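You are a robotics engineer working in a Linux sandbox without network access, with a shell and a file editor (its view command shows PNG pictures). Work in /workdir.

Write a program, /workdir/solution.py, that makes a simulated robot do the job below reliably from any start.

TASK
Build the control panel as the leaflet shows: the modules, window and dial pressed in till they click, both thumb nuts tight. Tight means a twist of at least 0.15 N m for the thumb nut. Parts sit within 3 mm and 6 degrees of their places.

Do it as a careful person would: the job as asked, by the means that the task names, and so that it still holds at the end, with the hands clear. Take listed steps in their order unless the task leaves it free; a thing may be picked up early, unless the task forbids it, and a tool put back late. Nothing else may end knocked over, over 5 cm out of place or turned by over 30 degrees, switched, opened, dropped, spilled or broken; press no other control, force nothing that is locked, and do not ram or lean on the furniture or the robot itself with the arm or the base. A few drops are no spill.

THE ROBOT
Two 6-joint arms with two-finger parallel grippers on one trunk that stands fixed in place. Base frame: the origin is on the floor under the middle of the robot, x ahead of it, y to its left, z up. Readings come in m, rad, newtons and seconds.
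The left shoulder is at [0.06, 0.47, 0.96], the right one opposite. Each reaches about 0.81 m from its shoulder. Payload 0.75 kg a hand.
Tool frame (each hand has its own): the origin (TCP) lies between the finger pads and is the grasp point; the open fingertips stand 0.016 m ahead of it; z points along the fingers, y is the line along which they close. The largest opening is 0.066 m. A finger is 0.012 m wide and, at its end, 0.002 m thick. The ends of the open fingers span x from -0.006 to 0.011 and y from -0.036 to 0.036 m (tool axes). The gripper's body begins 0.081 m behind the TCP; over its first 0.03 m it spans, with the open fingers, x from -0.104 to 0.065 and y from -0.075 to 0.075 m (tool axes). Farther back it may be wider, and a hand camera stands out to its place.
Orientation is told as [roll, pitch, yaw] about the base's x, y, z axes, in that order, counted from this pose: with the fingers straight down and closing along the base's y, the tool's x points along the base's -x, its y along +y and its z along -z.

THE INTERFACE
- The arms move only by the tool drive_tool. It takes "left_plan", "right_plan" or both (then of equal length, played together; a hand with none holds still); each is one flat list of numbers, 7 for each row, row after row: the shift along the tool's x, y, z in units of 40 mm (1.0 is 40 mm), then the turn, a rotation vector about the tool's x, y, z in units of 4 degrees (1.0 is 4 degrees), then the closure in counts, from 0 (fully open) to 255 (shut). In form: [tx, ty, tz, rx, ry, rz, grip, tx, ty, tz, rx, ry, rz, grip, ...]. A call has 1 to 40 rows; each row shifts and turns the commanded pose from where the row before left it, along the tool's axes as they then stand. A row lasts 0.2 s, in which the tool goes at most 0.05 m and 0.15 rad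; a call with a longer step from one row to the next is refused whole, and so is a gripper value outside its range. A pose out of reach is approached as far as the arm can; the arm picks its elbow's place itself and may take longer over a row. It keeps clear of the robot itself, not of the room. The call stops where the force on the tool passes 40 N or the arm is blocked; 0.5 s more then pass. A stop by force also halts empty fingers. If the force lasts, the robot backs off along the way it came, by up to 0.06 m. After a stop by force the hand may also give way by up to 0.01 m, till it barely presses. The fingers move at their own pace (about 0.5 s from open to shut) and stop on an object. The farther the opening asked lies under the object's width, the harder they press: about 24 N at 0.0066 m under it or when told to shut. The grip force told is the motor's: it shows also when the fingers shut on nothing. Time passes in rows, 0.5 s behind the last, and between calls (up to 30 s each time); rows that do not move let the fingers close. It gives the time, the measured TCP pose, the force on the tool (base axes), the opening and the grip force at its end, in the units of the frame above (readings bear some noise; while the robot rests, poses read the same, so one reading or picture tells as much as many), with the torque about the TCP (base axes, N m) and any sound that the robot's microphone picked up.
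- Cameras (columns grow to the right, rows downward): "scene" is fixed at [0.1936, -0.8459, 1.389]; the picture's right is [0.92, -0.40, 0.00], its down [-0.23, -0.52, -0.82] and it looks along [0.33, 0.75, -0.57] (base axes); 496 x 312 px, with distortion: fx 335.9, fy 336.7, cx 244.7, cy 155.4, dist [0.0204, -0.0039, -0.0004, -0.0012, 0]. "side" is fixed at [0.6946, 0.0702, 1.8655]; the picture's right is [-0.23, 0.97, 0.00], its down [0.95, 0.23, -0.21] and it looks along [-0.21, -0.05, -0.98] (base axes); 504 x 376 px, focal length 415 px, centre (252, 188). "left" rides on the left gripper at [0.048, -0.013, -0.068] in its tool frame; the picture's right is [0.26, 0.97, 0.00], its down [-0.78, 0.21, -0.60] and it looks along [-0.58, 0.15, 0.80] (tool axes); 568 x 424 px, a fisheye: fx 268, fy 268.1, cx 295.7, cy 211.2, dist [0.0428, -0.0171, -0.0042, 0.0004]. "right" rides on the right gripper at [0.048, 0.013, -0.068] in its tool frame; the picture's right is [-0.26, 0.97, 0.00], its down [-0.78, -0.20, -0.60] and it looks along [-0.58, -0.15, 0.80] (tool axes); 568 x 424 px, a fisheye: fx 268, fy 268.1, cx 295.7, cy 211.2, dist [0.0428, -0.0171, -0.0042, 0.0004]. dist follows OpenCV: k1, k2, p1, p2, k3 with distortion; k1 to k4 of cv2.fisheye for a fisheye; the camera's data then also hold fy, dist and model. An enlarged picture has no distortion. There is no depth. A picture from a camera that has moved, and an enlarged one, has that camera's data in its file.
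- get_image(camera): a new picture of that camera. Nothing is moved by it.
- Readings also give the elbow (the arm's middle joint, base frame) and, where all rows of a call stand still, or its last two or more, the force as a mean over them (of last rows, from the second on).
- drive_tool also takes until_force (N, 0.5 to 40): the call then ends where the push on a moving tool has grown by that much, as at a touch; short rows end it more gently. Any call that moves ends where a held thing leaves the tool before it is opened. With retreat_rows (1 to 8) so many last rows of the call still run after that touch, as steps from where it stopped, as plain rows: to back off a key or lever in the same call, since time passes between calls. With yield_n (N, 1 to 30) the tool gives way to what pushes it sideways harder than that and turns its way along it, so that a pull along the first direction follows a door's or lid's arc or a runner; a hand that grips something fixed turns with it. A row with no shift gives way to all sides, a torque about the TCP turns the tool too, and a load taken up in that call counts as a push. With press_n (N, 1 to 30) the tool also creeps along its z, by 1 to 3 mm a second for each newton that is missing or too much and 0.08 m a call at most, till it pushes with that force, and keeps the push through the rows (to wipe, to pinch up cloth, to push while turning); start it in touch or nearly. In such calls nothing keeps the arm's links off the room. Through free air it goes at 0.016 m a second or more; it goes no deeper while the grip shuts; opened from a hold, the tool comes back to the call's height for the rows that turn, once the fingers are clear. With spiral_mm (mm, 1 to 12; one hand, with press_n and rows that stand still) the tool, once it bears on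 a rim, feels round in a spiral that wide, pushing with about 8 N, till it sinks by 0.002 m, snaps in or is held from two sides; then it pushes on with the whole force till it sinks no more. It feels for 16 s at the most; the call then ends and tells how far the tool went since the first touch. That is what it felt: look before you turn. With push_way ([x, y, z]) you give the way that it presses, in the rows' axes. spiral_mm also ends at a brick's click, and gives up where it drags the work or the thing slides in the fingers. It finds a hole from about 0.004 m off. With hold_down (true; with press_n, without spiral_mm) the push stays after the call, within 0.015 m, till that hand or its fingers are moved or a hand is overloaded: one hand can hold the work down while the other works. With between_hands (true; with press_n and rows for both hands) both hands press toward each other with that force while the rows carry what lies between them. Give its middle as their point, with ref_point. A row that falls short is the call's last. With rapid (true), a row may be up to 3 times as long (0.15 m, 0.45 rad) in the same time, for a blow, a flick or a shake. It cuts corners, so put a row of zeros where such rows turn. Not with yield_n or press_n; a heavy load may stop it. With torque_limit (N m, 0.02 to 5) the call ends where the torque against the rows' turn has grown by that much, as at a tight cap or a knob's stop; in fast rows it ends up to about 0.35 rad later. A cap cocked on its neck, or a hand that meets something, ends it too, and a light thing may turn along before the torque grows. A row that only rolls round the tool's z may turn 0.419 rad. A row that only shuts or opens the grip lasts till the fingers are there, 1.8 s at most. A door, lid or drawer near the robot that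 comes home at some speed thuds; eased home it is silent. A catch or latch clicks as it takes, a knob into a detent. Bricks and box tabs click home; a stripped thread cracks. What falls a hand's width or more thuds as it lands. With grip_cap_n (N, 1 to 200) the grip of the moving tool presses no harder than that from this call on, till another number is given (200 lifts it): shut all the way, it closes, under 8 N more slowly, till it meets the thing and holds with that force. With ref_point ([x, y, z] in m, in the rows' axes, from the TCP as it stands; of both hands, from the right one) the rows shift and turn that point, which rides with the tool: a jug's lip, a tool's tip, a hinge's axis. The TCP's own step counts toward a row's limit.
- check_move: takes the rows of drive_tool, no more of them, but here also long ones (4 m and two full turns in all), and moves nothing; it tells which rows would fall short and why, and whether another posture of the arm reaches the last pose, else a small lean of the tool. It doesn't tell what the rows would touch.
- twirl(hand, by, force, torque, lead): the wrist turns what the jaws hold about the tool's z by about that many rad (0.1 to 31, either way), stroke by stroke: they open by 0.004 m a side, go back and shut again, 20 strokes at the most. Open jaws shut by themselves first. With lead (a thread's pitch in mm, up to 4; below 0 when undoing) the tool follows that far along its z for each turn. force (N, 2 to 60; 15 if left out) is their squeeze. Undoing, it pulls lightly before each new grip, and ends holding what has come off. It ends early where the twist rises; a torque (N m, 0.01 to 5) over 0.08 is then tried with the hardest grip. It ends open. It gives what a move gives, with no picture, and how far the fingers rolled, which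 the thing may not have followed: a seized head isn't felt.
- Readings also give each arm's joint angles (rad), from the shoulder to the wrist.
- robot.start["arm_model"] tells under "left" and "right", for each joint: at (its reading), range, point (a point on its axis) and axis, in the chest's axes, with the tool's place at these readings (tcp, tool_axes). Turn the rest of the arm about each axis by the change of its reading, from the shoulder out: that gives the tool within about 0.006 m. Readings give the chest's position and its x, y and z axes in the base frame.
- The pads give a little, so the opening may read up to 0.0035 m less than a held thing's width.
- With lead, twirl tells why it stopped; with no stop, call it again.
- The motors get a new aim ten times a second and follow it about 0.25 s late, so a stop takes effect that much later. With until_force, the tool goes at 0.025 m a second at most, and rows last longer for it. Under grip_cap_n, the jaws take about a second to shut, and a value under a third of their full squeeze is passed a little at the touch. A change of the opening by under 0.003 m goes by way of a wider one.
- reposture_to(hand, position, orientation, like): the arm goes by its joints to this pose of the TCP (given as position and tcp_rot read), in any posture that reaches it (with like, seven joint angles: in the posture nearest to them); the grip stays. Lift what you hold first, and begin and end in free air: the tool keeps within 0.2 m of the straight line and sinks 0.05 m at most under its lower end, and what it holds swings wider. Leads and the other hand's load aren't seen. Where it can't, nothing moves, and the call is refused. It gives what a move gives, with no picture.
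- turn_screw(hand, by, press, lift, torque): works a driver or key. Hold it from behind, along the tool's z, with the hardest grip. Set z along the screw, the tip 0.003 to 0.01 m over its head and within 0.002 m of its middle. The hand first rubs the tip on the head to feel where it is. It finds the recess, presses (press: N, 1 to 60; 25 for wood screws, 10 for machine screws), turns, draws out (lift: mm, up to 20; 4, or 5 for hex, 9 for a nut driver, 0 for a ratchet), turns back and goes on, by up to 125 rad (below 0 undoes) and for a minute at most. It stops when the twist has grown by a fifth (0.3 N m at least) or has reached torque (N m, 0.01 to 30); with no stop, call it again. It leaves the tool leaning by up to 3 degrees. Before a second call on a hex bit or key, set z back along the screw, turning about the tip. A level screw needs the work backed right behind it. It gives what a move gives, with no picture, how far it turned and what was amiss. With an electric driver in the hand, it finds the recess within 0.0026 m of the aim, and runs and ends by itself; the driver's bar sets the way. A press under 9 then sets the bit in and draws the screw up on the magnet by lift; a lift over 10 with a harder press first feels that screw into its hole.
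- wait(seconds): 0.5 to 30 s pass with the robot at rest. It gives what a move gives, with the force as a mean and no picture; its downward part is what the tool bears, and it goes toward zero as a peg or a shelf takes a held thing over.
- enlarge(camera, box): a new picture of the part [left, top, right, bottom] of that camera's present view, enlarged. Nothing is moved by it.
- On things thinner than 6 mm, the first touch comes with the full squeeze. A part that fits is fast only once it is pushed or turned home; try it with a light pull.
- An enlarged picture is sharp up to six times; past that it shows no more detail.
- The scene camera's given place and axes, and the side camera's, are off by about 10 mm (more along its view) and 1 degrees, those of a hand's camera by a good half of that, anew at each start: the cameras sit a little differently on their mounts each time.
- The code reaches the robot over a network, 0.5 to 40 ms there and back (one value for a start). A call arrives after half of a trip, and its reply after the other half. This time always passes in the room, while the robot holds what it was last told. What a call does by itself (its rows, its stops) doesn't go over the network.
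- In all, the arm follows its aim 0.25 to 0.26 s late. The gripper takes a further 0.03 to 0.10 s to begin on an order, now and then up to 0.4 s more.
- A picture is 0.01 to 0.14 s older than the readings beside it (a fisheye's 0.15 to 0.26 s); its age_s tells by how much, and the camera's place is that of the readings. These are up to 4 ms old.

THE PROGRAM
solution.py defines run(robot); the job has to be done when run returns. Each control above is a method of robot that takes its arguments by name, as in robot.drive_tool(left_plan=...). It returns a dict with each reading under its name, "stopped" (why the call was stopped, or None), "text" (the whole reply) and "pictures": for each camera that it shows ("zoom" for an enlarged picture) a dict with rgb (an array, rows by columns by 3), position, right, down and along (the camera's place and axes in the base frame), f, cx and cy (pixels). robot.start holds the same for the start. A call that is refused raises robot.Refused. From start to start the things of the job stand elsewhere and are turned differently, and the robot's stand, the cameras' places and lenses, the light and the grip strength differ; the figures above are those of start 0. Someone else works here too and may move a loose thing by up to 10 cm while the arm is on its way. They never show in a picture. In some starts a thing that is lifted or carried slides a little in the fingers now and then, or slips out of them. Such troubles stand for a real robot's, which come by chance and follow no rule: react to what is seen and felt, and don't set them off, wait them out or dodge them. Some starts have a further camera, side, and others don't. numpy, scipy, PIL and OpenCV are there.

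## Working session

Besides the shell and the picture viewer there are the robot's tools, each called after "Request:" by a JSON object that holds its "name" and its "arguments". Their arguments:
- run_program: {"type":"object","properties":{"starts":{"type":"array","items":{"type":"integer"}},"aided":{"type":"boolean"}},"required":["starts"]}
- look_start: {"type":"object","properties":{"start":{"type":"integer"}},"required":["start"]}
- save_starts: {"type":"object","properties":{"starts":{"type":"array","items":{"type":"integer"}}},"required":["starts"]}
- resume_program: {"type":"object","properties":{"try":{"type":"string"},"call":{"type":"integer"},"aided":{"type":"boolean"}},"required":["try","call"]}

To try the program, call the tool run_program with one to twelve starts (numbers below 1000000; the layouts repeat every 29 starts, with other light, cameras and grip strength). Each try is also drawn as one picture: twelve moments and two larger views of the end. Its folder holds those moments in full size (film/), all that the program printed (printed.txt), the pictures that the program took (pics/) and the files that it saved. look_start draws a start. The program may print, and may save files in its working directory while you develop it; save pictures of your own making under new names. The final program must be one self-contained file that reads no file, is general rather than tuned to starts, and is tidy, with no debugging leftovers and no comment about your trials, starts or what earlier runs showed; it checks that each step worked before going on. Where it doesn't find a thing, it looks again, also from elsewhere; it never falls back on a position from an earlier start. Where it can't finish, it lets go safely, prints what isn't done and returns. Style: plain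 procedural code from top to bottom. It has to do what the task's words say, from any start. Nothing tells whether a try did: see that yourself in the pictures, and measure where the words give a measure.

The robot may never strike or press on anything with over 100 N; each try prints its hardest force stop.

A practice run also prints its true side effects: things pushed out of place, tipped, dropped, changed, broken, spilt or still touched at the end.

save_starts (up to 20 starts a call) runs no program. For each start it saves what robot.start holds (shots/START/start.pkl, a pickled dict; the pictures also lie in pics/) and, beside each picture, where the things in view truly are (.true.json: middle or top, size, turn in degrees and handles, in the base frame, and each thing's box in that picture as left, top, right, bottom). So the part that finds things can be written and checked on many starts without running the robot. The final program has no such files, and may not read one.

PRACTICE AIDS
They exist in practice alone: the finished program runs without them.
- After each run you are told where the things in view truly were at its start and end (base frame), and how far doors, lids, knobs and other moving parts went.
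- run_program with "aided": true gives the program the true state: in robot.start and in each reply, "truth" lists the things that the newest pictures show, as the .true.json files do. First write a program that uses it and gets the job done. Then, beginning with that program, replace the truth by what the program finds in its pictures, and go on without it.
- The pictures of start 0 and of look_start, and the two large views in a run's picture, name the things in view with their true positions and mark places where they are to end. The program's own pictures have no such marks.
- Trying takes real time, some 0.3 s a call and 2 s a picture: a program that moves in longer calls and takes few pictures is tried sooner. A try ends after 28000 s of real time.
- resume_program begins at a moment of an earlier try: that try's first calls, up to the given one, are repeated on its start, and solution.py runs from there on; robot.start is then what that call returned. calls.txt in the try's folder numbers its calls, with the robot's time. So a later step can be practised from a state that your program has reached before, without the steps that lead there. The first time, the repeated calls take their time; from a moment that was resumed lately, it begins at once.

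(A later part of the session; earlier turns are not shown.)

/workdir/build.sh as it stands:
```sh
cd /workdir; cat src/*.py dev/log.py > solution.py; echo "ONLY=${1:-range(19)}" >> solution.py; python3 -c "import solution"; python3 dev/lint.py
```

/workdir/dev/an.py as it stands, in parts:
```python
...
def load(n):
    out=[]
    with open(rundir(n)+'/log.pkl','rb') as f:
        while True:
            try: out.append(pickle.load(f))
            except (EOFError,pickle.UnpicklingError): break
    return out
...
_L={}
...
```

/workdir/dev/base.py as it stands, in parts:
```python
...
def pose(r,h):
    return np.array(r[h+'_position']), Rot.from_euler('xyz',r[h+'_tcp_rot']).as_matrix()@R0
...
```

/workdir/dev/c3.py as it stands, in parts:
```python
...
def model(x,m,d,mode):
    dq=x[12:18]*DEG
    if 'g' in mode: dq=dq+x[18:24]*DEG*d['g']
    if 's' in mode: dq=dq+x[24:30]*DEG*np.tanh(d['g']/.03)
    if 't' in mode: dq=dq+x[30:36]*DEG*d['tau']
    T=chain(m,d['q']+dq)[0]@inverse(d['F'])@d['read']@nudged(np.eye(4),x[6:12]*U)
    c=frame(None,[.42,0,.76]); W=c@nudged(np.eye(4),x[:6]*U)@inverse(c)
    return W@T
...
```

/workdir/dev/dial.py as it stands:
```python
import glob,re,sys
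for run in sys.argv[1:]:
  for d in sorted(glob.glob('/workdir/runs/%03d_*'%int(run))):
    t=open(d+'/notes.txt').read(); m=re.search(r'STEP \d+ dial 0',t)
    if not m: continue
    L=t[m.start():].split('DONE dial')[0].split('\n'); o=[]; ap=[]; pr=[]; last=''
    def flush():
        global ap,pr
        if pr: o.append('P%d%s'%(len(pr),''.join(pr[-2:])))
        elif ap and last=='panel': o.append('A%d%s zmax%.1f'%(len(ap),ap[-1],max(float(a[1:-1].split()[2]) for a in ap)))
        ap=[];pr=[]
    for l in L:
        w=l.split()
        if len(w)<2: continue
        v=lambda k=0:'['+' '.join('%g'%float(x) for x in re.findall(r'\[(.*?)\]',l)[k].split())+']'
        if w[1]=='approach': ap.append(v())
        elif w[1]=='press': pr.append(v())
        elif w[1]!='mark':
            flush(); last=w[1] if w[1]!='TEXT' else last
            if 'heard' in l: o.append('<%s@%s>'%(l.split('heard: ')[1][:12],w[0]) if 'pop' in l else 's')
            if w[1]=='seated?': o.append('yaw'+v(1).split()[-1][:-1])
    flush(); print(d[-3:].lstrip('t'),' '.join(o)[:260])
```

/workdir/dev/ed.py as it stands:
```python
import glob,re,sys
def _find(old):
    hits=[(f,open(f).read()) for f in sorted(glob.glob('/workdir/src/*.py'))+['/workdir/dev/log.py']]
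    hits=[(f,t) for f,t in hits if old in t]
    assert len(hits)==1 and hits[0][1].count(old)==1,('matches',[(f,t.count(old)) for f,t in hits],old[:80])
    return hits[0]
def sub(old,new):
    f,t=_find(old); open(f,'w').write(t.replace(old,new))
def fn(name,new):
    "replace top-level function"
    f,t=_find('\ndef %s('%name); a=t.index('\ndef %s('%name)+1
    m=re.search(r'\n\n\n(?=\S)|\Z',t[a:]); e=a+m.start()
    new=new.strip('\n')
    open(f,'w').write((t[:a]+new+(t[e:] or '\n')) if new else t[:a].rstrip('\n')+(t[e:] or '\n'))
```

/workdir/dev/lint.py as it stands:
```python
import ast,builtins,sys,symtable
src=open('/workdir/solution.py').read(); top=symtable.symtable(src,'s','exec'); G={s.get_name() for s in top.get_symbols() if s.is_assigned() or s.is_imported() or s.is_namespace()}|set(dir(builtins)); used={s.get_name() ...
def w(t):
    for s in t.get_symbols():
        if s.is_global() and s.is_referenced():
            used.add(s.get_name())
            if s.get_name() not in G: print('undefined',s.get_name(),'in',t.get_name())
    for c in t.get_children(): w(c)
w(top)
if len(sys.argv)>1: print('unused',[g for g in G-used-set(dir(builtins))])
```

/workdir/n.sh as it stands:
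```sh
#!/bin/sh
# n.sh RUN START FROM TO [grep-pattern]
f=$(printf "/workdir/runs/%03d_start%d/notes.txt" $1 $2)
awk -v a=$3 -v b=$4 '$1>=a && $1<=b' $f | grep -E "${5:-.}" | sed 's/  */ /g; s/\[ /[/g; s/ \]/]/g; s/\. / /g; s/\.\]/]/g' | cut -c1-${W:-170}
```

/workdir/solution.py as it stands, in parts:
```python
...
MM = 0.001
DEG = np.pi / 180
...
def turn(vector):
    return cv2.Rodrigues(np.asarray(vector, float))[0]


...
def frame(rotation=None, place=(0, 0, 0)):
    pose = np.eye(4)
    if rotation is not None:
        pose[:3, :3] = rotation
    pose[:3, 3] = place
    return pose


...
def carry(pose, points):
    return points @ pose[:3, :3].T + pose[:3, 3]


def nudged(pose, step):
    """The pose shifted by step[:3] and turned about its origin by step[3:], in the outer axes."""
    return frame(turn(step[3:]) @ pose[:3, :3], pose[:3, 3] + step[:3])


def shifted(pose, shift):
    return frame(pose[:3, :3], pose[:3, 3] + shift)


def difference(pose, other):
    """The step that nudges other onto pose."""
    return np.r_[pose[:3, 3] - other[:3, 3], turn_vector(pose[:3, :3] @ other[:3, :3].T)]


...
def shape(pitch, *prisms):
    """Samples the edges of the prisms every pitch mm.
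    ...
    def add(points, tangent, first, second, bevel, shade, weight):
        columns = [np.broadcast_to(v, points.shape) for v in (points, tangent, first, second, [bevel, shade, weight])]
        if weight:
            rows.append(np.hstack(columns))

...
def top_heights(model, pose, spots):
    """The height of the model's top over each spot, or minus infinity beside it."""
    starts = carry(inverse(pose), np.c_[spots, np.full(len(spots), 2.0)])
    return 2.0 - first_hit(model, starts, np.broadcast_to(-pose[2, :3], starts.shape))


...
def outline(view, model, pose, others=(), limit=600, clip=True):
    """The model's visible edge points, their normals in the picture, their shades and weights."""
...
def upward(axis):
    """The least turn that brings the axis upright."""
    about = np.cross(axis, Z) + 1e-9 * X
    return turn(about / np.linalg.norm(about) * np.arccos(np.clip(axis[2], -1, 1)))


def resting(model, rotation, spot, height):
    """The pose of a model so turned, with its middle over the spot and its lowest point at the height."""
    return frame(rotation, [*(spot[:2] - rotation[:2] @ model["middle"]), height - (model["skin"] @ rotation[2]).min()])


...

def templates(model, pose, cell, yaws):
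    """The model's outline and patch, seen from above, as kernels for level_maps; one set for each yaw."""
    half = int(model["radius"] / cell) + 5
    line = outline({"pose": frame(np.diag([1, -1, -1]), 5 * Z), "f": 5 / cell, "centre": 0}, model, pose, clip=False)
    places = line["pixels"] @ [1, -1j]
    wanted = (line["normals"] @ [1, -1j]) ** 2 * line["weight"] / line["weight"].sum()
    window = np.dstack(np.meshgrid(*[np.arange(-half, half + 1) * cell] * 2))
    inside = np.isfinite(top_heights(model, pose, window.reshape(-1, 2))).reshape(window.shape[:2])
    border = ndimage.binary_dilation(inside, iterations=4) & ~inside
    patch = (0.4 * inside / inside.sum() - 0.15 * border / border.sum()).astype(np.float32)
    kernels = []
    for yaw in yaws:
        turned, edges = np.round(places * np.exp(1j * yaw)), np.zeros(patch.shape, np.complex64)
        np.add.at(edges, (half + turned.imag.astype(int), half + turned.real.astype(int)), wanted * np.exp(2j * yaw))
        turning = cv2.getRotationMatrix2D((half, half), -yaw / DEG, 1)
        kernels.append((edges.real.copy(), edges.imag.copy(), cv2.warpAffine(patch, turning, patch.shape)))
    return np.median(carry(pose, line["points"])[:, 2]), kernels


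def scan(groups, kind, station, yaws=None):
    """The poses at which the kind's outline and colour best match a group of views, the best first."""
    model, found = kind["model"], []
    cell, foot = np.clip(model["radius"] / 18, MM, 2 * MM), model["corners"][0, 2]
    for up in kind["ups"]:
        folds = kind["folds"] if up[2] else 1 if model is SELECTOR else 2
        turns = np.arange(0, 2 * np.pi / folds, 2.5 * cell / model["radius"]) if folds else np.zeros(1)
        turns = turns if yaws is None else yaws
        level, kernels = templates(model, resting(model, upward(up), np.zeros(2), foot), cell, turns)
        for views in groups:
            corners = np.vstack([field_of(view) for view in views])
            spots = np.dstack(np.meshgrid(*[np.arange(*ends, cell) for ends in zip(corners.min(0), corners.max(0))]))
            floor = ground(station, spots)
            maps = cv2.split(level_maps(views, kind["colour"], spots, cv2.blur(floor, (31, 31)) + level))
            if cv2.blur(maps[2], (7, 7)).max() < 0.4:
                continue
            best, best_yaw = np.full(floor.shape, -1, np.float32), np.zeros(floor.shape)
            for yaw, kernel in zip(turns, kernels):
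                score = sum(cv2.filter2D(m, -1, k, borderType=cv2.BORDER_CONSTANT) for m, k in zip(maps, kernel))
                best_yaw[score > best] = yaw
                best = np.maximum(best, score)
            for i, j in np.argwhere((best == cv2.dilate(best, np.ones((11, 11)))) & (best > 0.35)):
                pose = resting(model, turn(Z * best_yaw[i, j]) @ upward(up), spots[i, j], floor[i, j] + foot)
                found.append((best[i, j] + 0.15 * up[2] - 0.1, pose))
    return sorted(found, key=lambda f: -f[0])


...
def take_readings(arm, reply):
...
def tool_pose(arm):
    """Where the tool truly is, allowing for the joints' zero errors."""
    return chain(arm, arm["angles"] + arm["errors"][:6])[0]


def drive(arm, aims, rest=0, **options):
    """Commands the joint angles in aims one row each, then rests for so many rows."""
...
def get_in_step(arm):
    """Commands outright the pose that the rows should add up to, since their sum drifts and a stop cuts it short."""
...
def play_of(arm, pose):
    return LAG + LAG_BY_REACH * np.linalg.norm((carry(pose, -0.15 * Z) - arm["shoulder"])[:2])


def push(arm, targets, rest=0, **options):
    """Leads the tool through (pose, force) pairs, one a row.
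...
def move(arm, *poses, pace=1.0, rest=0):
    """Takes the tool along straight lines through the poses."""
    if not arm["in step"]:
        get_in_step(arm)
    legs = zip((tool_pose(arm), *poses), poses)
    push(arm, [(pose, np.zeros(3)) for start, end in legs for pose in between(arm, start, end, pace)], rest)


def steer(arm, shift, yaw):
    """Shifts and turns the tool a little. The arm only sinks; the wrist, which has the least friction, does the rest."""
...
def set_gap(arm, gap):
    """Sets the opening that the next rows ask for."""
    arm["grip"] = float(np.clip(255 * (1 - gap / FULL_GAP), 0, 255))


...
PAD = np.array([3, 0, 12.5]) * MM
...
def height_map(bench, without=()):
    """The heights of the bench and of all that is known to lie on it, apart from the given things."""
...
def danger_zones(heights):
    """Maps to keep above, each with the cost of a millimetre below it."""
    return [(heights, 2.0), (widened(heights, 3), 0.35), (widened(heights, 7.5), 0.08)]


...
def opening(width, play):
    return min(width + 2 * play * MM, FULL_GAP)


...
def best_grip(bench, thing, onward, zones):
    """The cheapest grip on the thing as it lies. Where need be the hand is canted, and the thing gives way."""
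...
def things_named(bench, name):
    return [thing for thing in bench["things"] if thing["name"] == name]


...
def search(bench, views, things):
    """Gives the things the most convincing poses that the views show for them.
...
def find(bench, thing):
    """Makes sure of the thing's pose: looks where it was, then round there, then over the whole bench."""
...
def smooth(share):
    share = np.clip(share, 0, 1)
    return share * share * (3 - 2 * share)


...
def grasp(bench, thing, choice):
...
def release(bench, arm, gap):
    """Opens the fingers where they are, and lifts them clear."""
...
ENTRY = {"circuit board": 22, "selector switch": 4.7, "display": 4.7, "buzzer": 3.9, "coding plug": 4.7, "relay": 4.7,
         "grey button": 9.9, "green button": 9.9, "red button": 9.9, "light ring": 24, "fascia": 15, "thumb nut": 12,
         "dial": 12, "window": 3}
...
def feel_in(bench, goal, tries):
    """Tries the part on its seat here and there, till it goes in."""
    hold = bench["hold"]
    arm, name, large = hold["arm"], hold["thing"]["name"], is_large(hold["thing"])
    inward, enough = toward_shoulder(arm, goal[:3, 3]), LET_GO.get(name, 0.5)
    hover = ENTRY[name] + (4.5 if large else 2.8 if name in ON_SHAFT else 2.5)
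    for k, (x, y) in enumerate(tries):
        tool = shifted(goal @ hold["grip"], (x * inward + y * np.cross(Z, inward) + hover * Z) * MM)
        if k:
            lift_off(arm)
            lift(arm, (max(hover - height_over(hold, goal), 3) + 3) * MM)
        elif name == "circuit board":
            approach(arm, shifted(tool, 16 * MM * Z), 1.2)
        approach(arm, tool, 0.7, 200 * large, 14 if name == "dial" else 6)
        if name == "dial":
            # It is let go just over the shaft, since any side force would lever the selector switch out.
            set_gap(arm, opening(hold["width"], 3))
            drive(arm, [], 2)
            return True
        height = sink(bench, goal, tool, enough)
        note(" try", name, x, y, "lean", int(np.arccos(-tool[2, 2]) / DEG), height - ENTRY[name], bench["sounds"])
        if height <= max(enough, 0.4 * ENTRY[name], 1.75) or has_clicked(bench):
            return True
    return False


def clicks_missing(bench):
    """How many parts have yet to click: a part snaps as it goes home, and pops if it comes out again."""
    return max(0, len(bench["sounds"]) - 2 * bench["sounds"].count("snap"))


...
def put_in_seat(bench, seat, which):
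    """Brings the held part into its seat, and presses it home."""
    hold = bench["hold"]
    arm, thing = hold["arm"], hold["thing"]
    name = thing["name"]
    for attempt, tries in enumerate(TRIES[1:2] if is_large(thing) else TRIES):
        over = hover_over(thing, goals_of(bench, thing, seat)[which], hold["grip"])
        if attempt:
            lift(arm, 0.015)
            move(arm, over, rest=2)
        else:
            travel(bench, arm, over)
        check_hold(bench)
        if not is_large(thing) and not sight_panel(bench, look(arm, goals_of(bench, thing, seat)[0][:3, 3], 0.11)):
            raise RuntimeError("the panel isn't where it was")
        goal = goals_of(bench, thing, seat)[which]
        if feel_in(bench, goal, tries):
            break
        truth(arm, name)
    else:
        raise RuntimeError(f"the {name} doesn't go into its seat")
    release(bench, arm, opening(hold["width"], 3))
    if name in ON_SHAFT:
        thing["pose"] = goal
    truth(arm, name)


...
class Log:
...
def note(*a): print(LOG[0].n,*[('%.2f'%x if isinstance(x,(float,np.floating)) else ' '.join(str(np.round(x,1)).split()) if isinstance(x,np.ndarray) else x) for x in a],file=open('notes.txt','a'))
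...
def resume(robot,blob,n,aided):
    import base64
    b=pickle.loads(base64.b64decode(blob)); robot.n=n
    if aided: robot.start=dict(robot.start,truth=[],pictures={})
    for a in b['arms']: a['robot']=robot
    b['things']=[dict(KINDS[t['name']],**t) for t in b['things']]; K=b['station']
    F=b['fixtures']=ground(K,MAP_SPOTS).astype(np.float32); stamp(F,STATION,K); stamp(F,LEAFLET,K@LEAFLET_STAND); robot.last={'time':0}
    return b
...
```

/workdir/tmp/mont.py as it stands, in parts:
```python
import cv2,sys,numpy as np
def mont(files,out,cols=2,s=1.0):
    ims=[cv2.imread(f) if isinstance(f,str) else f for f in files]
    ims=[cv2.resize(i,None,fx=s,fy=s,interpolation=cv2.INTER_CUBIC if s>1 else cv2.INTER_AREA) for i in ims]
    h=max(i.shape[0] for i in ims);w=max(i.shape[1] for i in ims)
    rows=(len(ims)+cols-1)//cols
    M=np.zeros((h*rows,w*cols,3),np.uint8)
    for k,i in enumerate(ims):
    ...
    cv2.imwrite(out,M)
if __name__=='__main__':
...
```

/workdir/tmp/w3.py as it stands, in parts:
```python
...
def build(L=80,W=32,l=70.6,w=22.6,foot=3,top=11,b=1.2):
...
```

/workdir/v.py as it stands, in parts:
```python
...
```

```bash
cd /workdir; W=110 ./n.sh 38 159 1458 1482 'press|TEXT|approach|hover|seated|tap|examine|gap'; echo; W=110 ./n.sh 38 166 1268 1312 'press|TEXT|approach|hover|seated|tap|examine|gap|hold|plan'; echo; W=110 ./n.sh 39 198 1249 1258 'TEXT|approach|TROUBLE'; python3 v.py 39 185 1203 1206 1210 1227 2>/dev/null
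```

```text
1458 approach [-0.2 0.9 -0.9] -0.07 [4 -12 -10 0 -5 1]
1465 examine dial left 0.49 [-0.9 -0.1 5.4] tilt 8.94 foot 37.10
1468 examine dial left 0.71 [1.4 -2.7 6] tilt 16.16 foot 35.17
1471 examine dial left 0.78 [2.3 -1.9 6.4] tilt 16.22 foot 35.59
1472 seated? [1.7 -2.1 6.2] [8.6 13.8 0.5]
1475 hover 0.77 [-0.6 -0.4 -0.2 -0.1 -0.2 -0.1]
1476 approach [0 -0.6 -0.8] -0.18 [-4 -14 6 -2 -14 4]
1477 TEXT heard: pop
1477 gap 44.20 46.00

1270 examine dial right 0.37 [-0.6 0 1.3] tilt 4.19 foot 34.26
1273 examine dial right 0.65 [1.1 1.2 6.7] tilt 26.54 foot 32.07
1276 examine dial right 0.86 [0 1.6 6.6] tilt 26.29 foot 32.07
1277 seated? [0.7 2.4 7] [23.4 12 1.4]
1277 plan left 1.63 lean 29.45 width 46.00 stretch 547.63
1281 hover 0.83 [1.3 -1.9 0.9 0.2 0.3 0.7]
1282 approach [0 -0 0.7] -0.10 [-1 -14 2 6 -6 -10]
1283 gap 44.60 46.00
1284 TEXT heard: pop
1285 hold 0.88 [-0.6 -0.1 -0.4 0.6 -0.1 0.6]
1288 hold 0.86 [0.1 -0 -0 0.1 -0 0.6]
1290 approach [-0.2 -0.5 -1.1] -0.01 [5 -11 -1 1 -6 3]
1297 examine dial left 0.62 [-1.5 0.1 1.1] tilt 6.93 foot 33.55
1300 examine dial left 0.70 [-1.6 -0.8 1.9] tilt 0.36 foot 36.92
1300 plan left 0.43 lean 9.73 width 46.00 stretch 578.62
1303 hover 0.71 [0.7 0.9 0.3 0.4 -0.4 0.1]
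1304 approach [0.2 -0.4 -1.3] -0.21 [-4 -3 -15 -3 6 -7]
1305 TEXT heard: snap
1305 gap 44.90 46.00
1306 TEXT heard: pop
1307 hold 0.84 [-0.6 -0.1 0.6 0.3 -0 0.4]
1310 hold 0.87 [0.2 -0 -0.1 -0 0.2 -0.4]

1252 approach [-1.9 2.1 -0.2] 0.34 [-1 -8 -9 5 4 -6]
1253 approach [0.4 0.9 1.4] -0.03 [-1 -8 -14 8 6 -6]
1255 approach [0 0.5 4.4] -0.06 [5 -11 -19 -0 18 8]
1256 TEXT heard: pop
1257 approach [-0.6 -0.4 -0.8] 0.03 [3 -13 -9 4 1 3]
```

View /workdir/tmp/a.png

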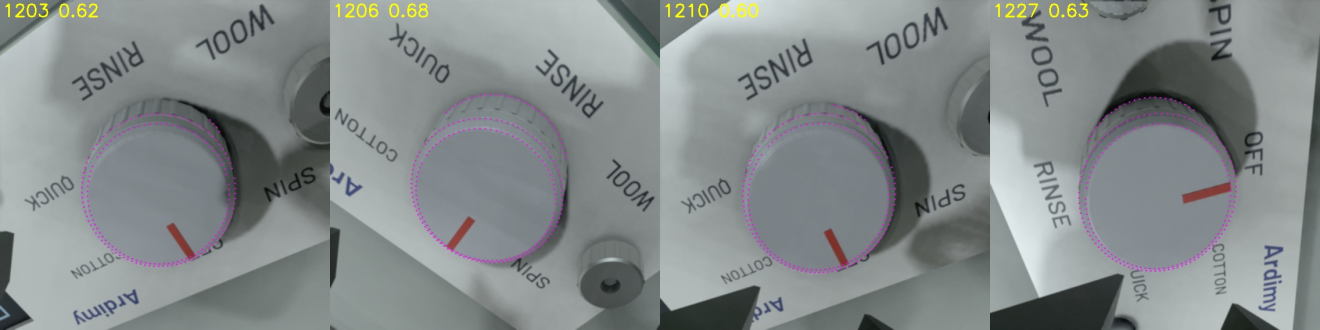

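```bash
cd /workdir; grep -l "resume(" dev/*.py *.py *.sh 2>/dev/null; cat dev/e19.py | cut -c1-200 | head -60; cat runs/039_start185/calls.txt | sed -n '1253,1259p'; ls runs/039_start185/state1[12]*
```

```text
dev/e14.py
dev/e15.py
dev/log.py
res.py
solution.py
solution_035.py
solution_038.py

real_fit=fit_part; real_done=is_done; real_release=release
def mode(bench): return int(bench['arms'][0]['robot'].start['left_position'][0]*1e4)%2
def state(arm):
    T={t['name']:t for t in arm['robot'].get_image(camera='side' if 'side' in arm['robot'].start['pictures'] else 'scene')['truth']}
    return ' '.join('%s%d/%d'%(k.split()[-1][:2],round((T[k]['foot_top_z'][0]-.749)*1e3),T[k]['tilt']) for k in T if re.search('board|selector',k))
def release(bench,arm,gap):
    h=bench['hold']
    if h and h['thing']['name']=='dial' and mode(bench) and np.linalg.norm(tool_pose(arm)[:2,3]-middle_of(things_named(bench,'selector switch')[0])[:2])<.015:
        t=tool_pose(arm); note('X SHOVE')
        for f in (2,3,4,6,9):
            if not clicks_missing(bench): push(arm,[(t@pivoted(X*f*DEG),0*Z)],1); note('X cant',f)
        push(arm,[(t,0*Z)],1)
    real_release(bench,arm,gap)
def fit_part(bench,number):
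    if number==17 and int(bench['arms'][0]['robot'].start['left_position'][1]*1e4)%4==0:
        note('X YAWED'); things_named(bench,'dial')[0]['alike']=frame(turn(20*DEG*Z))[None]
    real_fit(bench,number)
    if number==17:
        dial=things_named(bench,'dial')[0]; seat=dial['seat']; dial['seat']=None; find(bench,dial); is_seated(bench,dial,seat); dial['seat']=seat
        with suppress(RuntimeError):
            choice = best_grip(bench, dial, np.zeros((2,1)), danger_zones(height_map(bench, [dial]))); arm=choice['arm']; note('X GRASP'); grasp(bench,dial,choice)
            t=tool_pose(arm); move(arm,shifted(t,2*MM*Z),rest=2); note('X UP',state(arm)); move(arm,t,shifted(t,-MM*Z),rest=1); t=tool_pose(arm)
            c=carry(t,PAD)-20*MM*Z; ax=unit(t[:3,0]*[1,1,0]); n=len(bench['sounds'])
            for a in (5,9,13,17,0,-9,-17):
                if 'pop' in bench['sounds'][n:]: break
                R=turn(a*DEG*ax); push(arm,[(frame(R,c-R@c)@t,-2*Z)],1); note('X CANT',a,state(arm))
            move(arm,shifted(t,2*MM*Z),shifted(t,6*MM*Z),rest=2); note('X UP',state(arm)); move(arm,shifted(t,2*MM*Z),t,rest=1)
            real_release(bench,arm,choice['gap'])
ONLY=[0,1,5,13,14,17]
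1253 1976.7 s drive_tool
1254 1977.8 s drive_tool
1255 1979.4 s drive_tool
1256 1984.3 s drive_tool
runs/039_start185/state1161.pkl
runs/039_start185/state1180.pkl
runs/039_start185/state1200.pkl
```

```bash
cd /workdir; cat res.py; head -12 dev/e15.py | cut -c1-200; grep -h -E "^[0-9]+ X |heard" runs/031_start{31,37,44}/notes.txt | awk '/GRASP/{f=1} f' | tr '\n' ';' | sed 's/    TEXT heard://g' | cut -c1-1200
```

```text
# usage: res.py RUN START CALL  -> solution.py that resumes there
import sys,pickle,base64,glob,numpy as np,os
os.system('sh /workdir/build.sh')
r,s,n=map(int,sys.argv[1:4]); b=pickle.load(open('/workdir/runs/%03d_start%d/state%04d.pkl'%(r,s,n),'rb'))
for a in b['arms']: a['lens']=dict(a['lens'],rgb=np.zeros((424,568,0)))
k=sum(t['seat'] is not None for t in b['things'])-1
t=open('/workdir/solution.py').read()
a=t.index('    bench = take_stock(robot)\n'); e=t.index('    bench["begun"] = True')
t=t[:a]+'    bench = resume(robot,%r,%d,%r)\n'%(base64.b64encode(pickle.dumps(b)),n,len(sys.argv)<5)+t[e:].replace('for number in range(len(STEPS))','for number in range(%d,len(STEPS))'%k)
open('/workdir/solution.py','w').write(t)


def run(robot):
    robot = Log(robot); bench=resume(robot,BLOB,327,True); arm=bench['arms'][1]
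    take_readings(arm,robot.start); arm['grip']=255; arm['in step']=False; get_in_step(arm)
    axis=np.array([514.9,358.9,790.3])*MM; twist=lean_and_twist(arm,tool_pose(arm))[1]
    hold=carry(inverse(tool_pose(arm)),axis)*[1,0,0]+12.5*MM*Z; axis=carry(tool_pose(arm),hold); note(hold/MM,arm['gap']/MM)
    def at(t,h):
        P=posed(arm,axis,np.zeros(3),t); return shifted(P,axis-carry(P,h))
    for k in range(24):
        twist-=.2
        try: r=push(arm,[(at(twist+.1,hold),-FORCE*Z),(at(twist,hold),-FORCE*Z)])
766 X GRASP;774 X UP bo8/0 sw10/0;775 pop;777 X CANT 5 bo8/0 sw10/4;779 X CANT 9 bo8/0 sw9/8;781 X CANT 13 bo8/0 sw10/11;783 X CANT 17 bo8/0 sw10/15;785 X CANT 0 bo8/0 sw10/2;787 X CANT -9 bo8/0 sw9/10;789 X CANT -17 bo8/0 sw11/18;791 X UP bo8/0 sw25/3;149 snap;205 snap;224 pop;244 snap;312 X SHOVE;313 X cant 2;314 X cant 3;315 X cant 4;316 X cant 6;317 X cant 9;334 snap;340 X GRASP;345 pop;347 X UP bo8/0 sw15/0;350 X CANT 5 bo8/0 sw11/4;352 X CANT 9 bo8/0 sw10/8;354 X CANT 13 bo8/0 sw10/11;356 X CANT 17 bo8/0 sw10/15;358 X CANT 0 bo8/0 sw9/0;360 X CANT -9 bo8/0 sw10/9;362 X CANT -17 bo8/0 sw11/17;364 X UP bo8/0 sw32/2;131 snap;298 snap;322 pop;336 snap;463 X SHOVE;464 X cant 2;465 X cant 3;466 X cant 4;467 X cant 6;468 pop;468 X cant 9;490 snap;527 X GRASP;538 X UP bo8/0 sw10/1;541 X CANT 5 bo8/0 sw10/6;543 X CANT 9 bo8/0 sw10/10;545 X CANT 13 bo8/0 sw11/14;547 X CANT 17 bo8/0 sw12/18;549 X CANT 0 bo8/0 sw9/2;551 X CANT -9 bo8/0 sw10/6;553 X CANT -17 bo8/0 sw10/14;555 X UP bo8/1 sw13/3;
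```

```bash
cd /workdir; cat > tmp/ap.py <<'E'
import sys; sys.path.insert(0,'/workdir/dev')
import an,re,glob,numpy as np
np.set_printoptions(precision=1,suppress=True,linewidth=200)
R=[];F=[];S=[];N=[]
for d in sorted(glob.glob('/workdir/runs/03[89]_*')):
    run=(int(d.split('/')[-1][:3]),int(d.split('start')[1])); L=an.load(run); A=[]
    for l in open(d+'/notes.txt'):
        w=l.split()
        if len(w)>1 and w[1]=='approach': A.append((int(w[0]),np.array(re.findall(r'\[(.*?)\]',l)[0].split(),float)))
        elif A and 'TEXT' not in l:
            F.append(A[0][1]); N.append(len(A)); k=0
            for (n,m),(n2,m2) in zip(A,A[1:]):
                if n2==n+2 and L[n+1][0]=='drive_tool':
                    h=[k for k in L[n+1][1] if 'plan' in k][0][:-5]; z=[L[i][2][h+'_position'][2]*1e3 for i in(n,n+1,n+2)]
                    R.append((run[1],k,m[2],m[2]-(z[1]-z[0]),m2[2],np.hypot(*m2[:2]))); k+=1
                else: S.append((m[2],m2[2],np.hypot(*m[:2]),np.hypot(*m2[:2]))); k=0
            A=[]
    an._L.clear()
R,F,S=map(np.array,(R,F,S)); P=[1,10,50,90,99]
print('n',len(N),np.bincount(N)); print('first z',np.percentile(F[:,2],P),'xy',np.percentile(np.hypot(*F[:,:2].T),P))
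print('steer z',len(S),np.percentile(S[:,1],P),'xy',np.percentile(S[:,3],P))
for lo,hi in((-9,-2),(-2,-1),(-1,0),(0,2)):
    s=S[(S[:,0]>lo)&(S[:,0]<=hi)]; print('  from',lo,hi,len(s),np.percentile(s[:,1],P),np.percentile(s[:,3],P))
for k in(0,1,2):
    r=R[np.minimum(R[:,1],2)==k]; print('raise',k,len(r),'before',np.percentile(r[:,2],P),'raised',np.percentile(r[:,3],P),'after',np.percentile(r[:,4],P),'xy',np.percentile(r[:,5],P))
print(R[R[:,0]==202][-14:,2:5].T)
E
python3 tmp/ap.py
```

```text
n 1660 [  0 686 415 199 154  88  99   2   5   3   2   3   3   0   1]
first z [-2.3 -1.4 -0.5  1.2  3.7] xy [0.1 0.4 0.9 1.9 3.1]
steer z 1341 [-2.  -0.4  0.9  2.8  4.4] xy [0.1 0.3 0.9 1.8 3.1]
  from -9 -2 91 [-4.2 -1.9  0.   2.2  4.5] [0.1 0.3 0.9 2.2 3.2]
  from -2 -1 377 [-1.6 -0.7  0.7  2.3  4.3] [0.1 0.3 0.8 1.8 3.2]
  from -1 0 414 [-1.  -0.2  0.7  2.5  4. ] [0.1 0.3 0.9 1.8 2.8]
  from 0 2 453 [-0.   0.5  1.4  3.1  4.4] [0.1 0.3 0.9 1.7 2.5]
raise 0 594 before [1.3 1.5 2.2 3.6 5.6] raised [-3.2 -1.4  0.5  2.2  3.6] after [-3.2 -1.6  0.6  3.2  4.9] xy [0.1 0.5 1.2 2.6 4.4]
raise 1 197 before [-3.2  1.4  2.4  4.   5.7] raised [-3.7 -1.4  0.8  3.2  4.5] after [-2.5 -1.   1.5  4.3  7.5] xy [0.3 0.5 1.4 2.6 4. ]
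raise 2 155 before [-2.   1.7  3.   5.2  7.5] raised [-4.  -1.4  1.2  3.4  4.8] after [-3.5 -1.1  2.   5.3  7. ] xy [0.2 0.5 1.6 3.3 5.1]
[[ 2.9  4.4  2.8  2.1  3.1  3.   2.7  2.7  2.6  2.   3.8  3.6  2.7  3.8]
 [ 2.6  0.1  0.1  0.4 -0.7  2.9  2.2  0.9 -0.   1.6  3.3  1.4  1.2  3.2]
 [ 4.4 -0.9  2.1  3.1  3.   2.7  2.7  2.6  2.   3.8  3.6  2.7  3.8  4.6]]
```

```bash
cd /workdir/dev; python3 - <<'E'
from ed import *
fn('templates','''def template(model, pose, cell):
    """The model seen from above: the height of its outline, the outline's places and directions, and its patch."""
    half = int(model["radius"] / cell) + 5
    line = outline({"pose": frame(np.diag([1, -1, -1]), 5 * Z), "f": 5 / cell, "centre": 0}, model, pose, clip=False)
    wanted = (line["normals"] @ [1, -1j]) ** 2 * line["weight"] / line["weight"].sum()
    window = np.dstack(np.meshgrid(*[np.arange(-half, half + 1) * cell] * 2))
    inside = np.isfinite(top_heights(model, pose, window.reshape(-1, 2))).reshape(window.shape[:2])
    border = ndimage.binary_dilation(inside, iterations=4) & ~inside
    patch = (0.4 * inside / inside.sum() - 0.15 * border / border.sum()).astype(np.float32)
    return np.median(carry(pose, line["points"])[:, 2]), line["pixels"] @ [1, -1j], wanted, patch


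def kernels(places, wanted, patch, yaw):
    """A template turned by the yaw, as one kernel for each of the level maps."""
    half, turned, edges = len(patch) // 2, np.round(places * np.exp(1j * yaw)), np.zeros(patch.shape, np.complex64)
    np.add.at(edges, (half + turned.imag.astype(int), half + turned.real.astype(int)), wanted * np.exp(2j * yaw))
    turning = cv2.getRotationMatrix2D((half, half), -yaw / DEG, 1)
    return edges.real.copy(), edges.imag.copy(), cv2.warpAffine(patch, turning, patch.shape)
''')
sub('level, kernels = templates(model, resting(model, upward(up), np.zeros(2), foot), cell, turns)','level, *pattern = template(model, resting(model, upward(up), np.zeros(2), foot), cell)')
sub('for yaw, kernel in zip(turns, kernels):','for yaw in turns:')
sub('for m, k in zip(maps, kernel))','for m, k in zip(maps, kernels(*pattern, yaw)))')
fn('approach','''def ease_down(arm, pose):
    """Goes over the pose and eases down to it."""
    if not arm["in step"]:
        get_in_step(arm)
    start = tool_pose(arm)
    way = difference(shifted(pose, 0.5 * MM * Z), start)
    times = np.linspace(0, 1, 4 + int(np.linalg.norm(way[:3]) / (5 * MM) + np.linalg.norm(way[3:]) / 0.06))[1:]
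    shares = [np.where(np.arange(6) == 2, smooth((time - 0.1) / 0.9), smooth(time / 0.5)) for time in times]
    push(arm, [(nudged(start, share * way), np.zeros(3)) for share in shares])


def approach(arm, pose, tolerance, lever=0):
    """Eases down to the pose, and corrects its aim till it is within the tolerance.

    That holds for points as far from the tool as the lever, too. Both are in mm.
    """
    aim, blocked = pose, 0
    ease_down(arm, aim)
    for grace in np.arange(0, 0.6, 0.1):
        miss, yaw = difference(pose, tool_pose(arm))[:3] / MM, difference(pose, tool_pose(arm))[5]
        note("  approach", miss, yaw / DEG, np.round(arm["lag"] * 1e3))
        if max(np.hypot(*miss[:2]), abs(yaw) * lever) < tolerance + grace and abs(miss[2]) < 1.3 + 2 * grace:
            return
        blocked += miss[2] < -3.5
        if blocked > 2:
            raise RuntimeError("something is in the way")
        if np.hypot(*miss[:2]) > 3.5 or miss[2] > 1.3 or pose[2, 2] > -0.7:
            aim = shifted(aim, np.clip(miss, -3, 3) * [0.15, 0.15, 0.25] * MM)
            move(arm, shifted(tool_pose(arm), max(miss[2] + 8, 5) * MM * Z))
            ease_down(arm, aim)
        else:
            steer(arm, np.clip(miss, -5, [5, 5, 0]) * MM, yaw)
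''')
sub('''        approach(arm, tool, 0.7, 200 * large, 14 if name == "dial" else 6)
        if name == "dial":
            # It is let go just over the shaft, since any side force would lever the selector switch out.
            set_gap(arm, opening(hold["width"], 3))
            drive(arm, [], 2)
            return True
''','''        approach(arm, tool, 0.7, 200 * large)
''')
sub('''def clicks_missing(bench):''','''def slip_on_shaft(bench, goal):
    """Lets the dial go right over the shaft's tip, since any side force would lever the selector switch out."""
    hold = bench["hold"]
    arm = hold["arm"]
    tool = aim = shifted(goal @ hold["grip"], (ENTRY["dial"] + 2) * MM * Z)
    for tolerance in np.linspace(0.5, 1.1, 16) * MM:
        ease_down(arm, aim)
        if "pop" in bench["sounds"]:
            raise RuntimeError("the selector switch has come loose")
        miss = difference(tool, tool_pose(arm))
        note("  approach", miss[:3] / MM, miss[5] / DEG, np.round(arm["lag"] * 1e3))
        if np.hypot(*miss[:2]) < tolerance and miss[2] > -2.5 * tolerance:
            set_gap(arm, opening(hold["width"], 3))
            drive(arm, [], 2)
            return True
        aim = nudged(aim, 0.25 * miss)
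        move(arm, shifted(tool_pose(arm), (miss[2] + 9 * MM) * Z))
    return False


def clicks_missing(bench):''')
sub('''        if feel_in(bench, goal, tries):''','''        if slip_on_shaft(bench, goal) if name == "dial" else feel_in(bench, goal, tries):''')
E
cd ..; sh build.sh; python3 tmp/mem.py | tail -2 | cut -c1-600
cat > res.py <<'E'
# usage: res.py RUN START STATE dev/eNN.py -> debug solution.py + BLOB (pickled bench) + that experiment's run()
import sys,pickle,base64,numpy as np,os
os.system('sh /workdir/build.sh')
r,s,n=map(int,sys.argv[1:4]); b=pickle.load(open('/workdir/runs/%03d_start%d/state%04d.pkl'%(r,s,n),'rb'))
for a in b['arms']: a['lens']=dict(a['lens'],rgb=np.zeros((424,568,0)))
open('/workdir/solution.py','a').write('BLOB=%r\n'%base64.b64encode(pickle.dumps(b))+open(sys.argv[4]).read()); os.system('python3 /workdir/dev/lint.py')
E
cat > dev/e23.py <<'E'
def state(arm):
    T={t['name']:t for t in arm['robot'].get_image(camera=arm['name'])['truth']}
    return ' '.join('%s %.1f/t%.1f/y%.1f'%(k.split()[-1][:2],(T[k]['foot_top_z'][0]-.749)*1e3,T[k]['tilt'],T[k]['yaw']) for k in T if re.search('board|selector|ring|dial',k))
def run(robot):
    robot=Log(robot); bench=resume(robot,BLOB,1255,True)
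    for arm in bench['arms']:
        arm['sounds']=bench['sounds']; take_readings(arm,robot.start); arm['lag']=play_of(arm,tool_pose(arm)).mean(0); get_in_step(arm)
    dial=things_named(bench,'dial')[0]; find(bench,dial)
    choice=best_grip(bench,dial,np.zeros((2,1)),danger_zones(height_map(bench,[dial]))); arm=choice['arm']; note('X START',state(arm))
    grasp(bench,dial,choice); t=tool_pose(arm); note('X GRIPPED',state(arm))
    for h in (3,6):
        move(arm,shifted(t,h*MM*Z),rest=2); note('X UP',h,difference(tool_pose(arm),t)/U,state(arm))
        for f in (0,3,8): push(arm,[(t,-f*Z)],1); note('X DOWN',f,difference(tool_pose(arm),t)/U,state(arm))
    c=carry(t,PAD)
    for a in (4,8,14,22,0,-10,-22,0):
        R=turn(a*DEG*Z); push(arm,[(frame(R,c-R@c)@t,-4*Z)],1); note('X TWIST',a,difference(tool_pose(arm),t)/U,state(arm))
    release(bench,arm,choice['gap']); note('X END',state(arm))
E
python3 res.py 39 185 1200 dev/e23.py
```

```text
station (205, 231); housing (191, 231); fascia (191, 231); selector switch (191, 231); display (225, 231); buzzer (232, 232); coding plug (231, 237); relay (231, 237); grey button (231, 237); grey button (231, 237); grey button (231, 237); light ring (231, 237); thumb nut (232, 237); dial (232, 237); window (232, 237); (232, 237) 52.726514087
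[('housin', [0.532, 0.21]), ('circui', [0.393, 0.212]), ('select', [0.395, 0.531]), ('displa', [0.425, 0.626]), ('buzzer', [0.309, 0.423]), ('coding', [0.453, 0.407]), ('relay', [0.543, 0.443]), ('relay', [0.619, 0.209])]
```

Request:
{"name": "resume_program", "arguments": {"try": "039_start185", "call": 1255, "aided": true}}

```text
start 185: the program ran to its end; ended at 2025 s after 51 calls; force stops 0; side effects: none; picture: runs/040_start185/film.png
truly, at the start (base frame, m): panel housing middle [0.536, -0.01, 0.771], turned -93.0 degrees; circuit board middle [0.401, 0.002, 0.767], turned -93.0 degrees; grey push button middle [0.639, 0.19, 0.764], turned -85.0 degrees; grey push button middle [0.631, 0.305, 0.764], turned 93.0 degrees; grey push button middle [0.473, 0.425, 0.764], turned -47.0 degrees; grey push button middle [0.63, 0.069, 0.764], turned 100.0 degrees; green push button middle [0.546, 0.165, 0.764], turned -30.0 degrees; red push button middle [0.34, 0.282, 0.764], turned 142.0 degrees; light ring middle [0.656, 0.356, 0.754], turned -49.0 degrees; fascia middle [0.489, -0.256, 0.764], turned -3.0 degrees; display module middle [0.554, 0.449, 0.756], turned -48.0 degrees; selector switch middle [0.417, 0.306, 0.767], turned 2.0 degrees; relay middle [0.585, 0.371, 0.757], turned -14.0 degrees; relay middle [0.33, 0.114, 0.757], turned 67.0 degrees; coding plug middle [0.514, 0.326, 0.757], turned 126.0 degrees; buzzer middle [0.385, 0.429, 0.756], turned 136.0 degrees
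truly, at the end (base frame, m): panel housing middle [0.506, -0.018, 0.771], turned -89.0 degrees; circuit board middle [0.506, -0.018, 0.766], turned -89.0 degrees; grey push button middle [0.482, -0.078, 0.774], turned -109.0 degrees; grey push button middle [0.48, -0.022, 0.774], turned 10.0 degrees; grey push button middle [0.481, -0.05, 0.774], turned -148.0 degrees; grey push button middle [0.48, 0.006, 0.774], turned 31.0 degrees; green push button middle [0.482, -0.112, 0.774], turned -92.0 degrees; red push button middle [0.529, -0.117, 0.774], turned 81.0 degrees; fascia middle [0.506, -0.017, 0.775], turned -89.0 degrees; display module middle [0.526, -0.05, 0.768], turned -89.0 degrees; selector switch middle [0.504, 0.067, 0.777], turned 3.0 degrees; relay middle [0.477, 0.104, 0.767], turned -89.0 degrees; relay middle [0.531, 0.104, 0.767], turned -89.0 degrees; coding plug middle [0.48, -0.142, 0.767], turned 91.0 degrees; display window middle [0.534, -0.405, 0.754], turned 88.0 degrees; thumb nut middle [0.507, -0.156, 0.789], turned 11.0 degrees
```

```bash
cd /workdir; grep -E " X |heard|examine|approach" runs/040_start185/notes.txt | cut -c1-170; cat runs/040_start185/printed.txt | tail -5
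```

```text
1260  examine dial left 0.59 [-1.1 -0. -0.7] tilt 6.37 foot 32.00
1263  examine dial left 0.63 [-1.4 -1.1 -0.2] tilt 0.80 foot 34.67
1264 X START bo 8.0/t0.0/y-88.0 ri 22.0/t0.0/y-62.0 sw 10.0/t0.0/y2.0
1268   approach [ 0.9 -0.1 1. ] 0.07 [ 4. -10. -9. -3. 3. 5.]
1270 X GRIPPED bo 8.0/t0.0/y-88.0 ri 21.0/t1.0/y-62.0 sw 9.0/t1.0/y2.0
1272 X UP 3 [ 0.2 -0.1 3.7 0. -0.2 -0. ] bo 8.0/t0.0/y-88.0 ri 25.0/t1.0/y-62.0 sw 13.0/t1.0/y2.0
1274 X DOWN 0 [ 0. -0.4 1.4 -0.1 -0.1 -0.1] bo 8.0/t0.0/y-88.0 ri 22.0/t1.0/y-62.0 sw 11.0/t1.0/y2.0
1276 X DOWN 3 [ 0. 0.2 -0.2 -0.3 -0.2 0. ] bo 8.0/t0.0/y-88.0 ri 21.0/t1.0/y-62.0 sw 9.0/t1.0/y2.0
1278 X DOWN 8 [-0.5 0.8 -0.2 0. -0. 0.1] bo 8.0/t0.0/y-88.0 ri 21.0/t1.0/y-62.0 sw 9.0/t1.0/y2.0
1280 X UP 6 [-1. 0.7 3.2 0.3 0.3 0.2] bo 8.0/t0.0/y-87.0 ri 24.0/t1.0/y-62.0 sw 12.0/t1.0/y2.0
1282 X DOWN 0 [-0.4 -0.1 1. 0.1 0.1 0. ] bo 8.0/t0.0/y-88.0 ri 22.0/t1.0/y-62.0 sw 10.0/t1.0/y2.0
1284 X DOWN 3 [-0.4 0. -0.2 0. 0. 0.1] bo 8.0/t0.0/y-88.0 ri 21.0/t1.0/y-62.0 sw 9.0/t1.0/y2.0
1286 X DOWN 8 [-0.3 0.1 -0.5 -0.1 0.1 0. ] bo 8.0/t0.0/y-88.0 ri 21.0/t1.0/y-62.0 sw 9.0/t1.0/y2.0
1288 X TWIST 4 [-0.1 -0.1 -0.2 -0.1 0.2 4. ] bo 8.0/t0.0/y-88.0 ri 21.0/t1.0/y-60.0 sw 9.0/t1.0/y4.0
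1290 X TWIST 8 [-0.6 -0.1 -0.1 -0.1 -0.1 7.7] bo 8.0/t0.0/y-87.0 ri 21.0/t1.0/y-60.0 sw 9.0/t1.0/y5.0
1292 X TWIST 14 [-0.3 -0.6 -0. 0. -0.1 13.8] bo 8.0/t0.0/y-87.0 ri 21.0/t1.0/y-60.0 sw 9.0/t1.0/y5.0
1294 X TWIST 22 [-0.4 -0.8 -0. -0.1 -0. 21.7] bo 8.0/t0.0/y-87.0 ri 21.0/t1.0/y-60.0 sw 9.0/t1.0/y5.0
1296 X TWIST 0 [ 0.3 0.9 -0.3 0.1 0.2 0.4] bo 8.0/t0.0/y-90.0 ri 21.0/t1.0/y-66.0 sw 9.0/t1.0/y-1.0
1298 X TWIST -10 [ 0.1 1.7 -0.5 -0.1 0. -9.5] bo 8.0/t0.0/y-90.0 ri 21.0/t0.0/y-66.0 sw 9.0/t0.0/y-2.0
1300 X TWIST -22 [ 0.8 2.5 -0.4 -0.3 0.2 -21.4] bo 8.0/t0.0/y-90.0 ri 21.0/t0.0/y-66.0 sw 9.0/t0.0/y-2.0
1302 X TWIST 0 [-0. 1. -0.9 0.2 0.2 -0.1] bo 8.0/t0.0/y-89.0 ri 21.0/t0.0/y-62.0 sw 9.0/t0.0/y3.0
1306 X END bo 8.0/t0.0/y-89.0 ri 22.0/t0.0/y-62.0 sw 10.0/t0.0/y3.0
```

```bash
cd /workdir; cat > dev/side.py <<'E'
# side force at the fingertips during dial taps, from the moment about the wrist
import sys; sys.path.insert(0,'/workdir/dev')
import an,re,glob,numpy as np
from scipy.spatial.transform import Rotation as Ro
np.set_printoptions(precision=1,suppress=True,linewidth=200); O=[]
for d in sorted(sum((glob.glob('/workdir/runs/%03d_*'%int(r)) for r in sys.argv[1:]),[])):
    run=(int(d.split('/')[-1][:3]),int(d.split('start')[1])); t=open(d+'/notes.txt').read()
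    if 'tap dial' not in t: continue
    L=an.load(run); t=re.split('DONE|tap ',t.split('tap dial')[1])[0]; N=[int(n) for n in re.findall(r'(\d+)   press',t)]
    h=[k for k in L[N[0]][1] if 'plan' in k][0][:-5]; F=[]
    for n in range(N[0]-2,N[-1]+3):
        r=L[n][2]; z=-Ro.from_euler('xyz',r[h+'_tcp_rot']).as_matrix()[:,2]; f=np.array(r[h+'_ft_force']); m=np.array(r[h+'_torque'])+np.cross(.2*z,f)
        i=np.array([.06,.47*(1 if h=='left' else -1),0])-np.array(r[h+'_position'])*[1,1,0]; i/=np.linalg.norm(i); s=np.cross([0,0,1],i); g=np.cross(m,z)/.2
        F.append([g@i,g@s,f[2]])
    F=np.array(F); F-=F[:2].mean(0); O.append(np.r_[F[-4,:2],F[-3,:2],F[-1,:2],z@i]); k=max(len(F)-8,0)
    print(run[1],'lean%3d'%np.degrees(-z@i),'in',' '.join('%.1f'%v for v in F[k:,0]),'| side',' '.join('%.1f'%v for v in F[-4:,1]),'| z',' '.join('%.0f'%v for v in F[-5:-2,2])); an._L.clear()
O=np.array(O); print(O.mean(0),O.std(0))
E
python3 dev/side.py 38 39
```

```text
145 lean  8 in -5.7 -2.6 -5.6 -4.8 -3.9 -9.1 -15.3 -2.2 | side -1.0 -0.9 -1.7 -1.0 | z 0 0 -0
146 lean  9 in 2.0 -4.4 -4.8 -4.8 -6.4 -11.0 -17.5 -4.8 | side 0.0 0.2 0.2 0.2 | z -2 -1 -2
147 lean  1 in 4.7 -5.8 -5.3 -4.7 -1.9 -10.4 -14.7 6.7 | side 0.4 0.4 -0.1 0.1 | z -1 -2 -1
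149 lean 10 in -3.4 -3.2 -4.9 -3.4 -6.9 -8.9 -7.5 2.6 | side -0.1 0.3 0.9 0.5 | z -2 -2 -2
155 lean  7 in 3.4 -0.8 -1.1 -2.9 -3.4 -7.7 -3.1 5.8 | side -0.6 -0.1 -0.8 0.1 | z -1 -0 -0
158 lean 10 in -12.3 -13.8 -16.6 -9.0 -10.0 -18.6 -4.7 -0.6 | side -1.0 -1.6 -0.6 -0.3 | z -2 -0 1
159 lean 10 in -11.1 -11.1 -10.7 -9.0 -9.0 -9.9 -1.5 6.0 | side 0.3 1.0 0.5 -0.3 | z -3 -1 -2
161 lean  8 in -4.1 -0.2 -1.6 -4.4 -7.5 -3.4 -17.9 2.8 | side 0.1 -0.3 -0.6 -0.5 | z 0 1 -0
162 lean -8 in -5.5 -2.3 -2.2 -4.8 -8.9 -8.8 -9.9 4.0 | side -0.6 -0.6 -0.4 0.3 | z 0 0 1
165 lean 10 in -10.7 -0.3 -12.9 -14.0 -10.5 -15.3 -5.9 3.2 | side 0.3 -1.0 -1.1 0.0 | z -0 -0 1
166 lean 10 in -7.1 -3.3 -1.2 -9.0 -12.2 -11.8 -1.6 6.1 | side 0.1 -0.4 0.8 -0.2 | z -2 -1 -2
170 lean  7 in -3.7 -2.6 -5.4 -4.6 -5.4 -11.2 -17.0 0.7 | side 0.0 0.2 0.6 0.3 | z -2 -0 -0
174 lean  8 in -2.9 -4.9 -5.1 -6.5 -6.8 -11.4 -18.0 -0.5 | side 0.2 1.2 0.7 0.5 | z -1 1 2
175 lean  4 in 1.0 -9.8 -9.1 -8.6 -8.2 -8.5 3.4 10.2 | side -1.0 -1.3 -1.1 -0.6 | z -1 -1 -1
177 lean  1 in -2.6 -2.9 -1.5 -0.3 -1.1 -2.8 -12.1 -5.9 | side -0.4 -1.2 -1.6 -1.8 | z -0 1 0
185 lean 14 in -4.3 -5.5 -7.2 -7.3 -7.4 -14.0 -13.8 0.2 | side 0.8 0.9 2.2 0.9 | z -0 1 2
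198 lean 10 in -2.7 -1.7 -2.0 -2.5 -1.6 -7.1 -7.9 4.2 | side 0.5 -0.9 0.1 0.2 | z -0 1 1
200 lean 11 in -1.9 -2.1 -2.0 -6.1 -3.5 -7.8 -14.2 0.5 | side 0.1 0.6 -0.2 -1.3 | z -0 -1 -0
214 lean 10 in -3.4 -2.2 -5.8 -8.3 -8.5 -11.3 -12.5 8.5 | side 0.2 0.2 -1.1 -0.1 | z -2 -2 -0
227 lean 10 in -0.7 -0.8 -0.3 -1.1 -1.5 -6.5 -13.4 2.5 | side 0.2 -0.3 0.1 -0.1 | z 0 -1 0
229 lean  6 in -1.8 -6.7 -0.2 -4.5 -2.0 -8.8 -14.4 4.2 | side 1.3 0.6 -0.4 0.1 | z -1 -2 -2
231 lean  1 in -9.7 -9.7 -8.0 -9.7 -10.7 -14.0 -18.3 -4.6 | side -0.9 0.2 0.6 -0.1 | z -1 -2 -2
[-6.2 -0.  -9.9 -0.1  2.3 -0.2 -0.1] [3.3 0.6 3.6 0.8 4.2 0.6 0.1]
```

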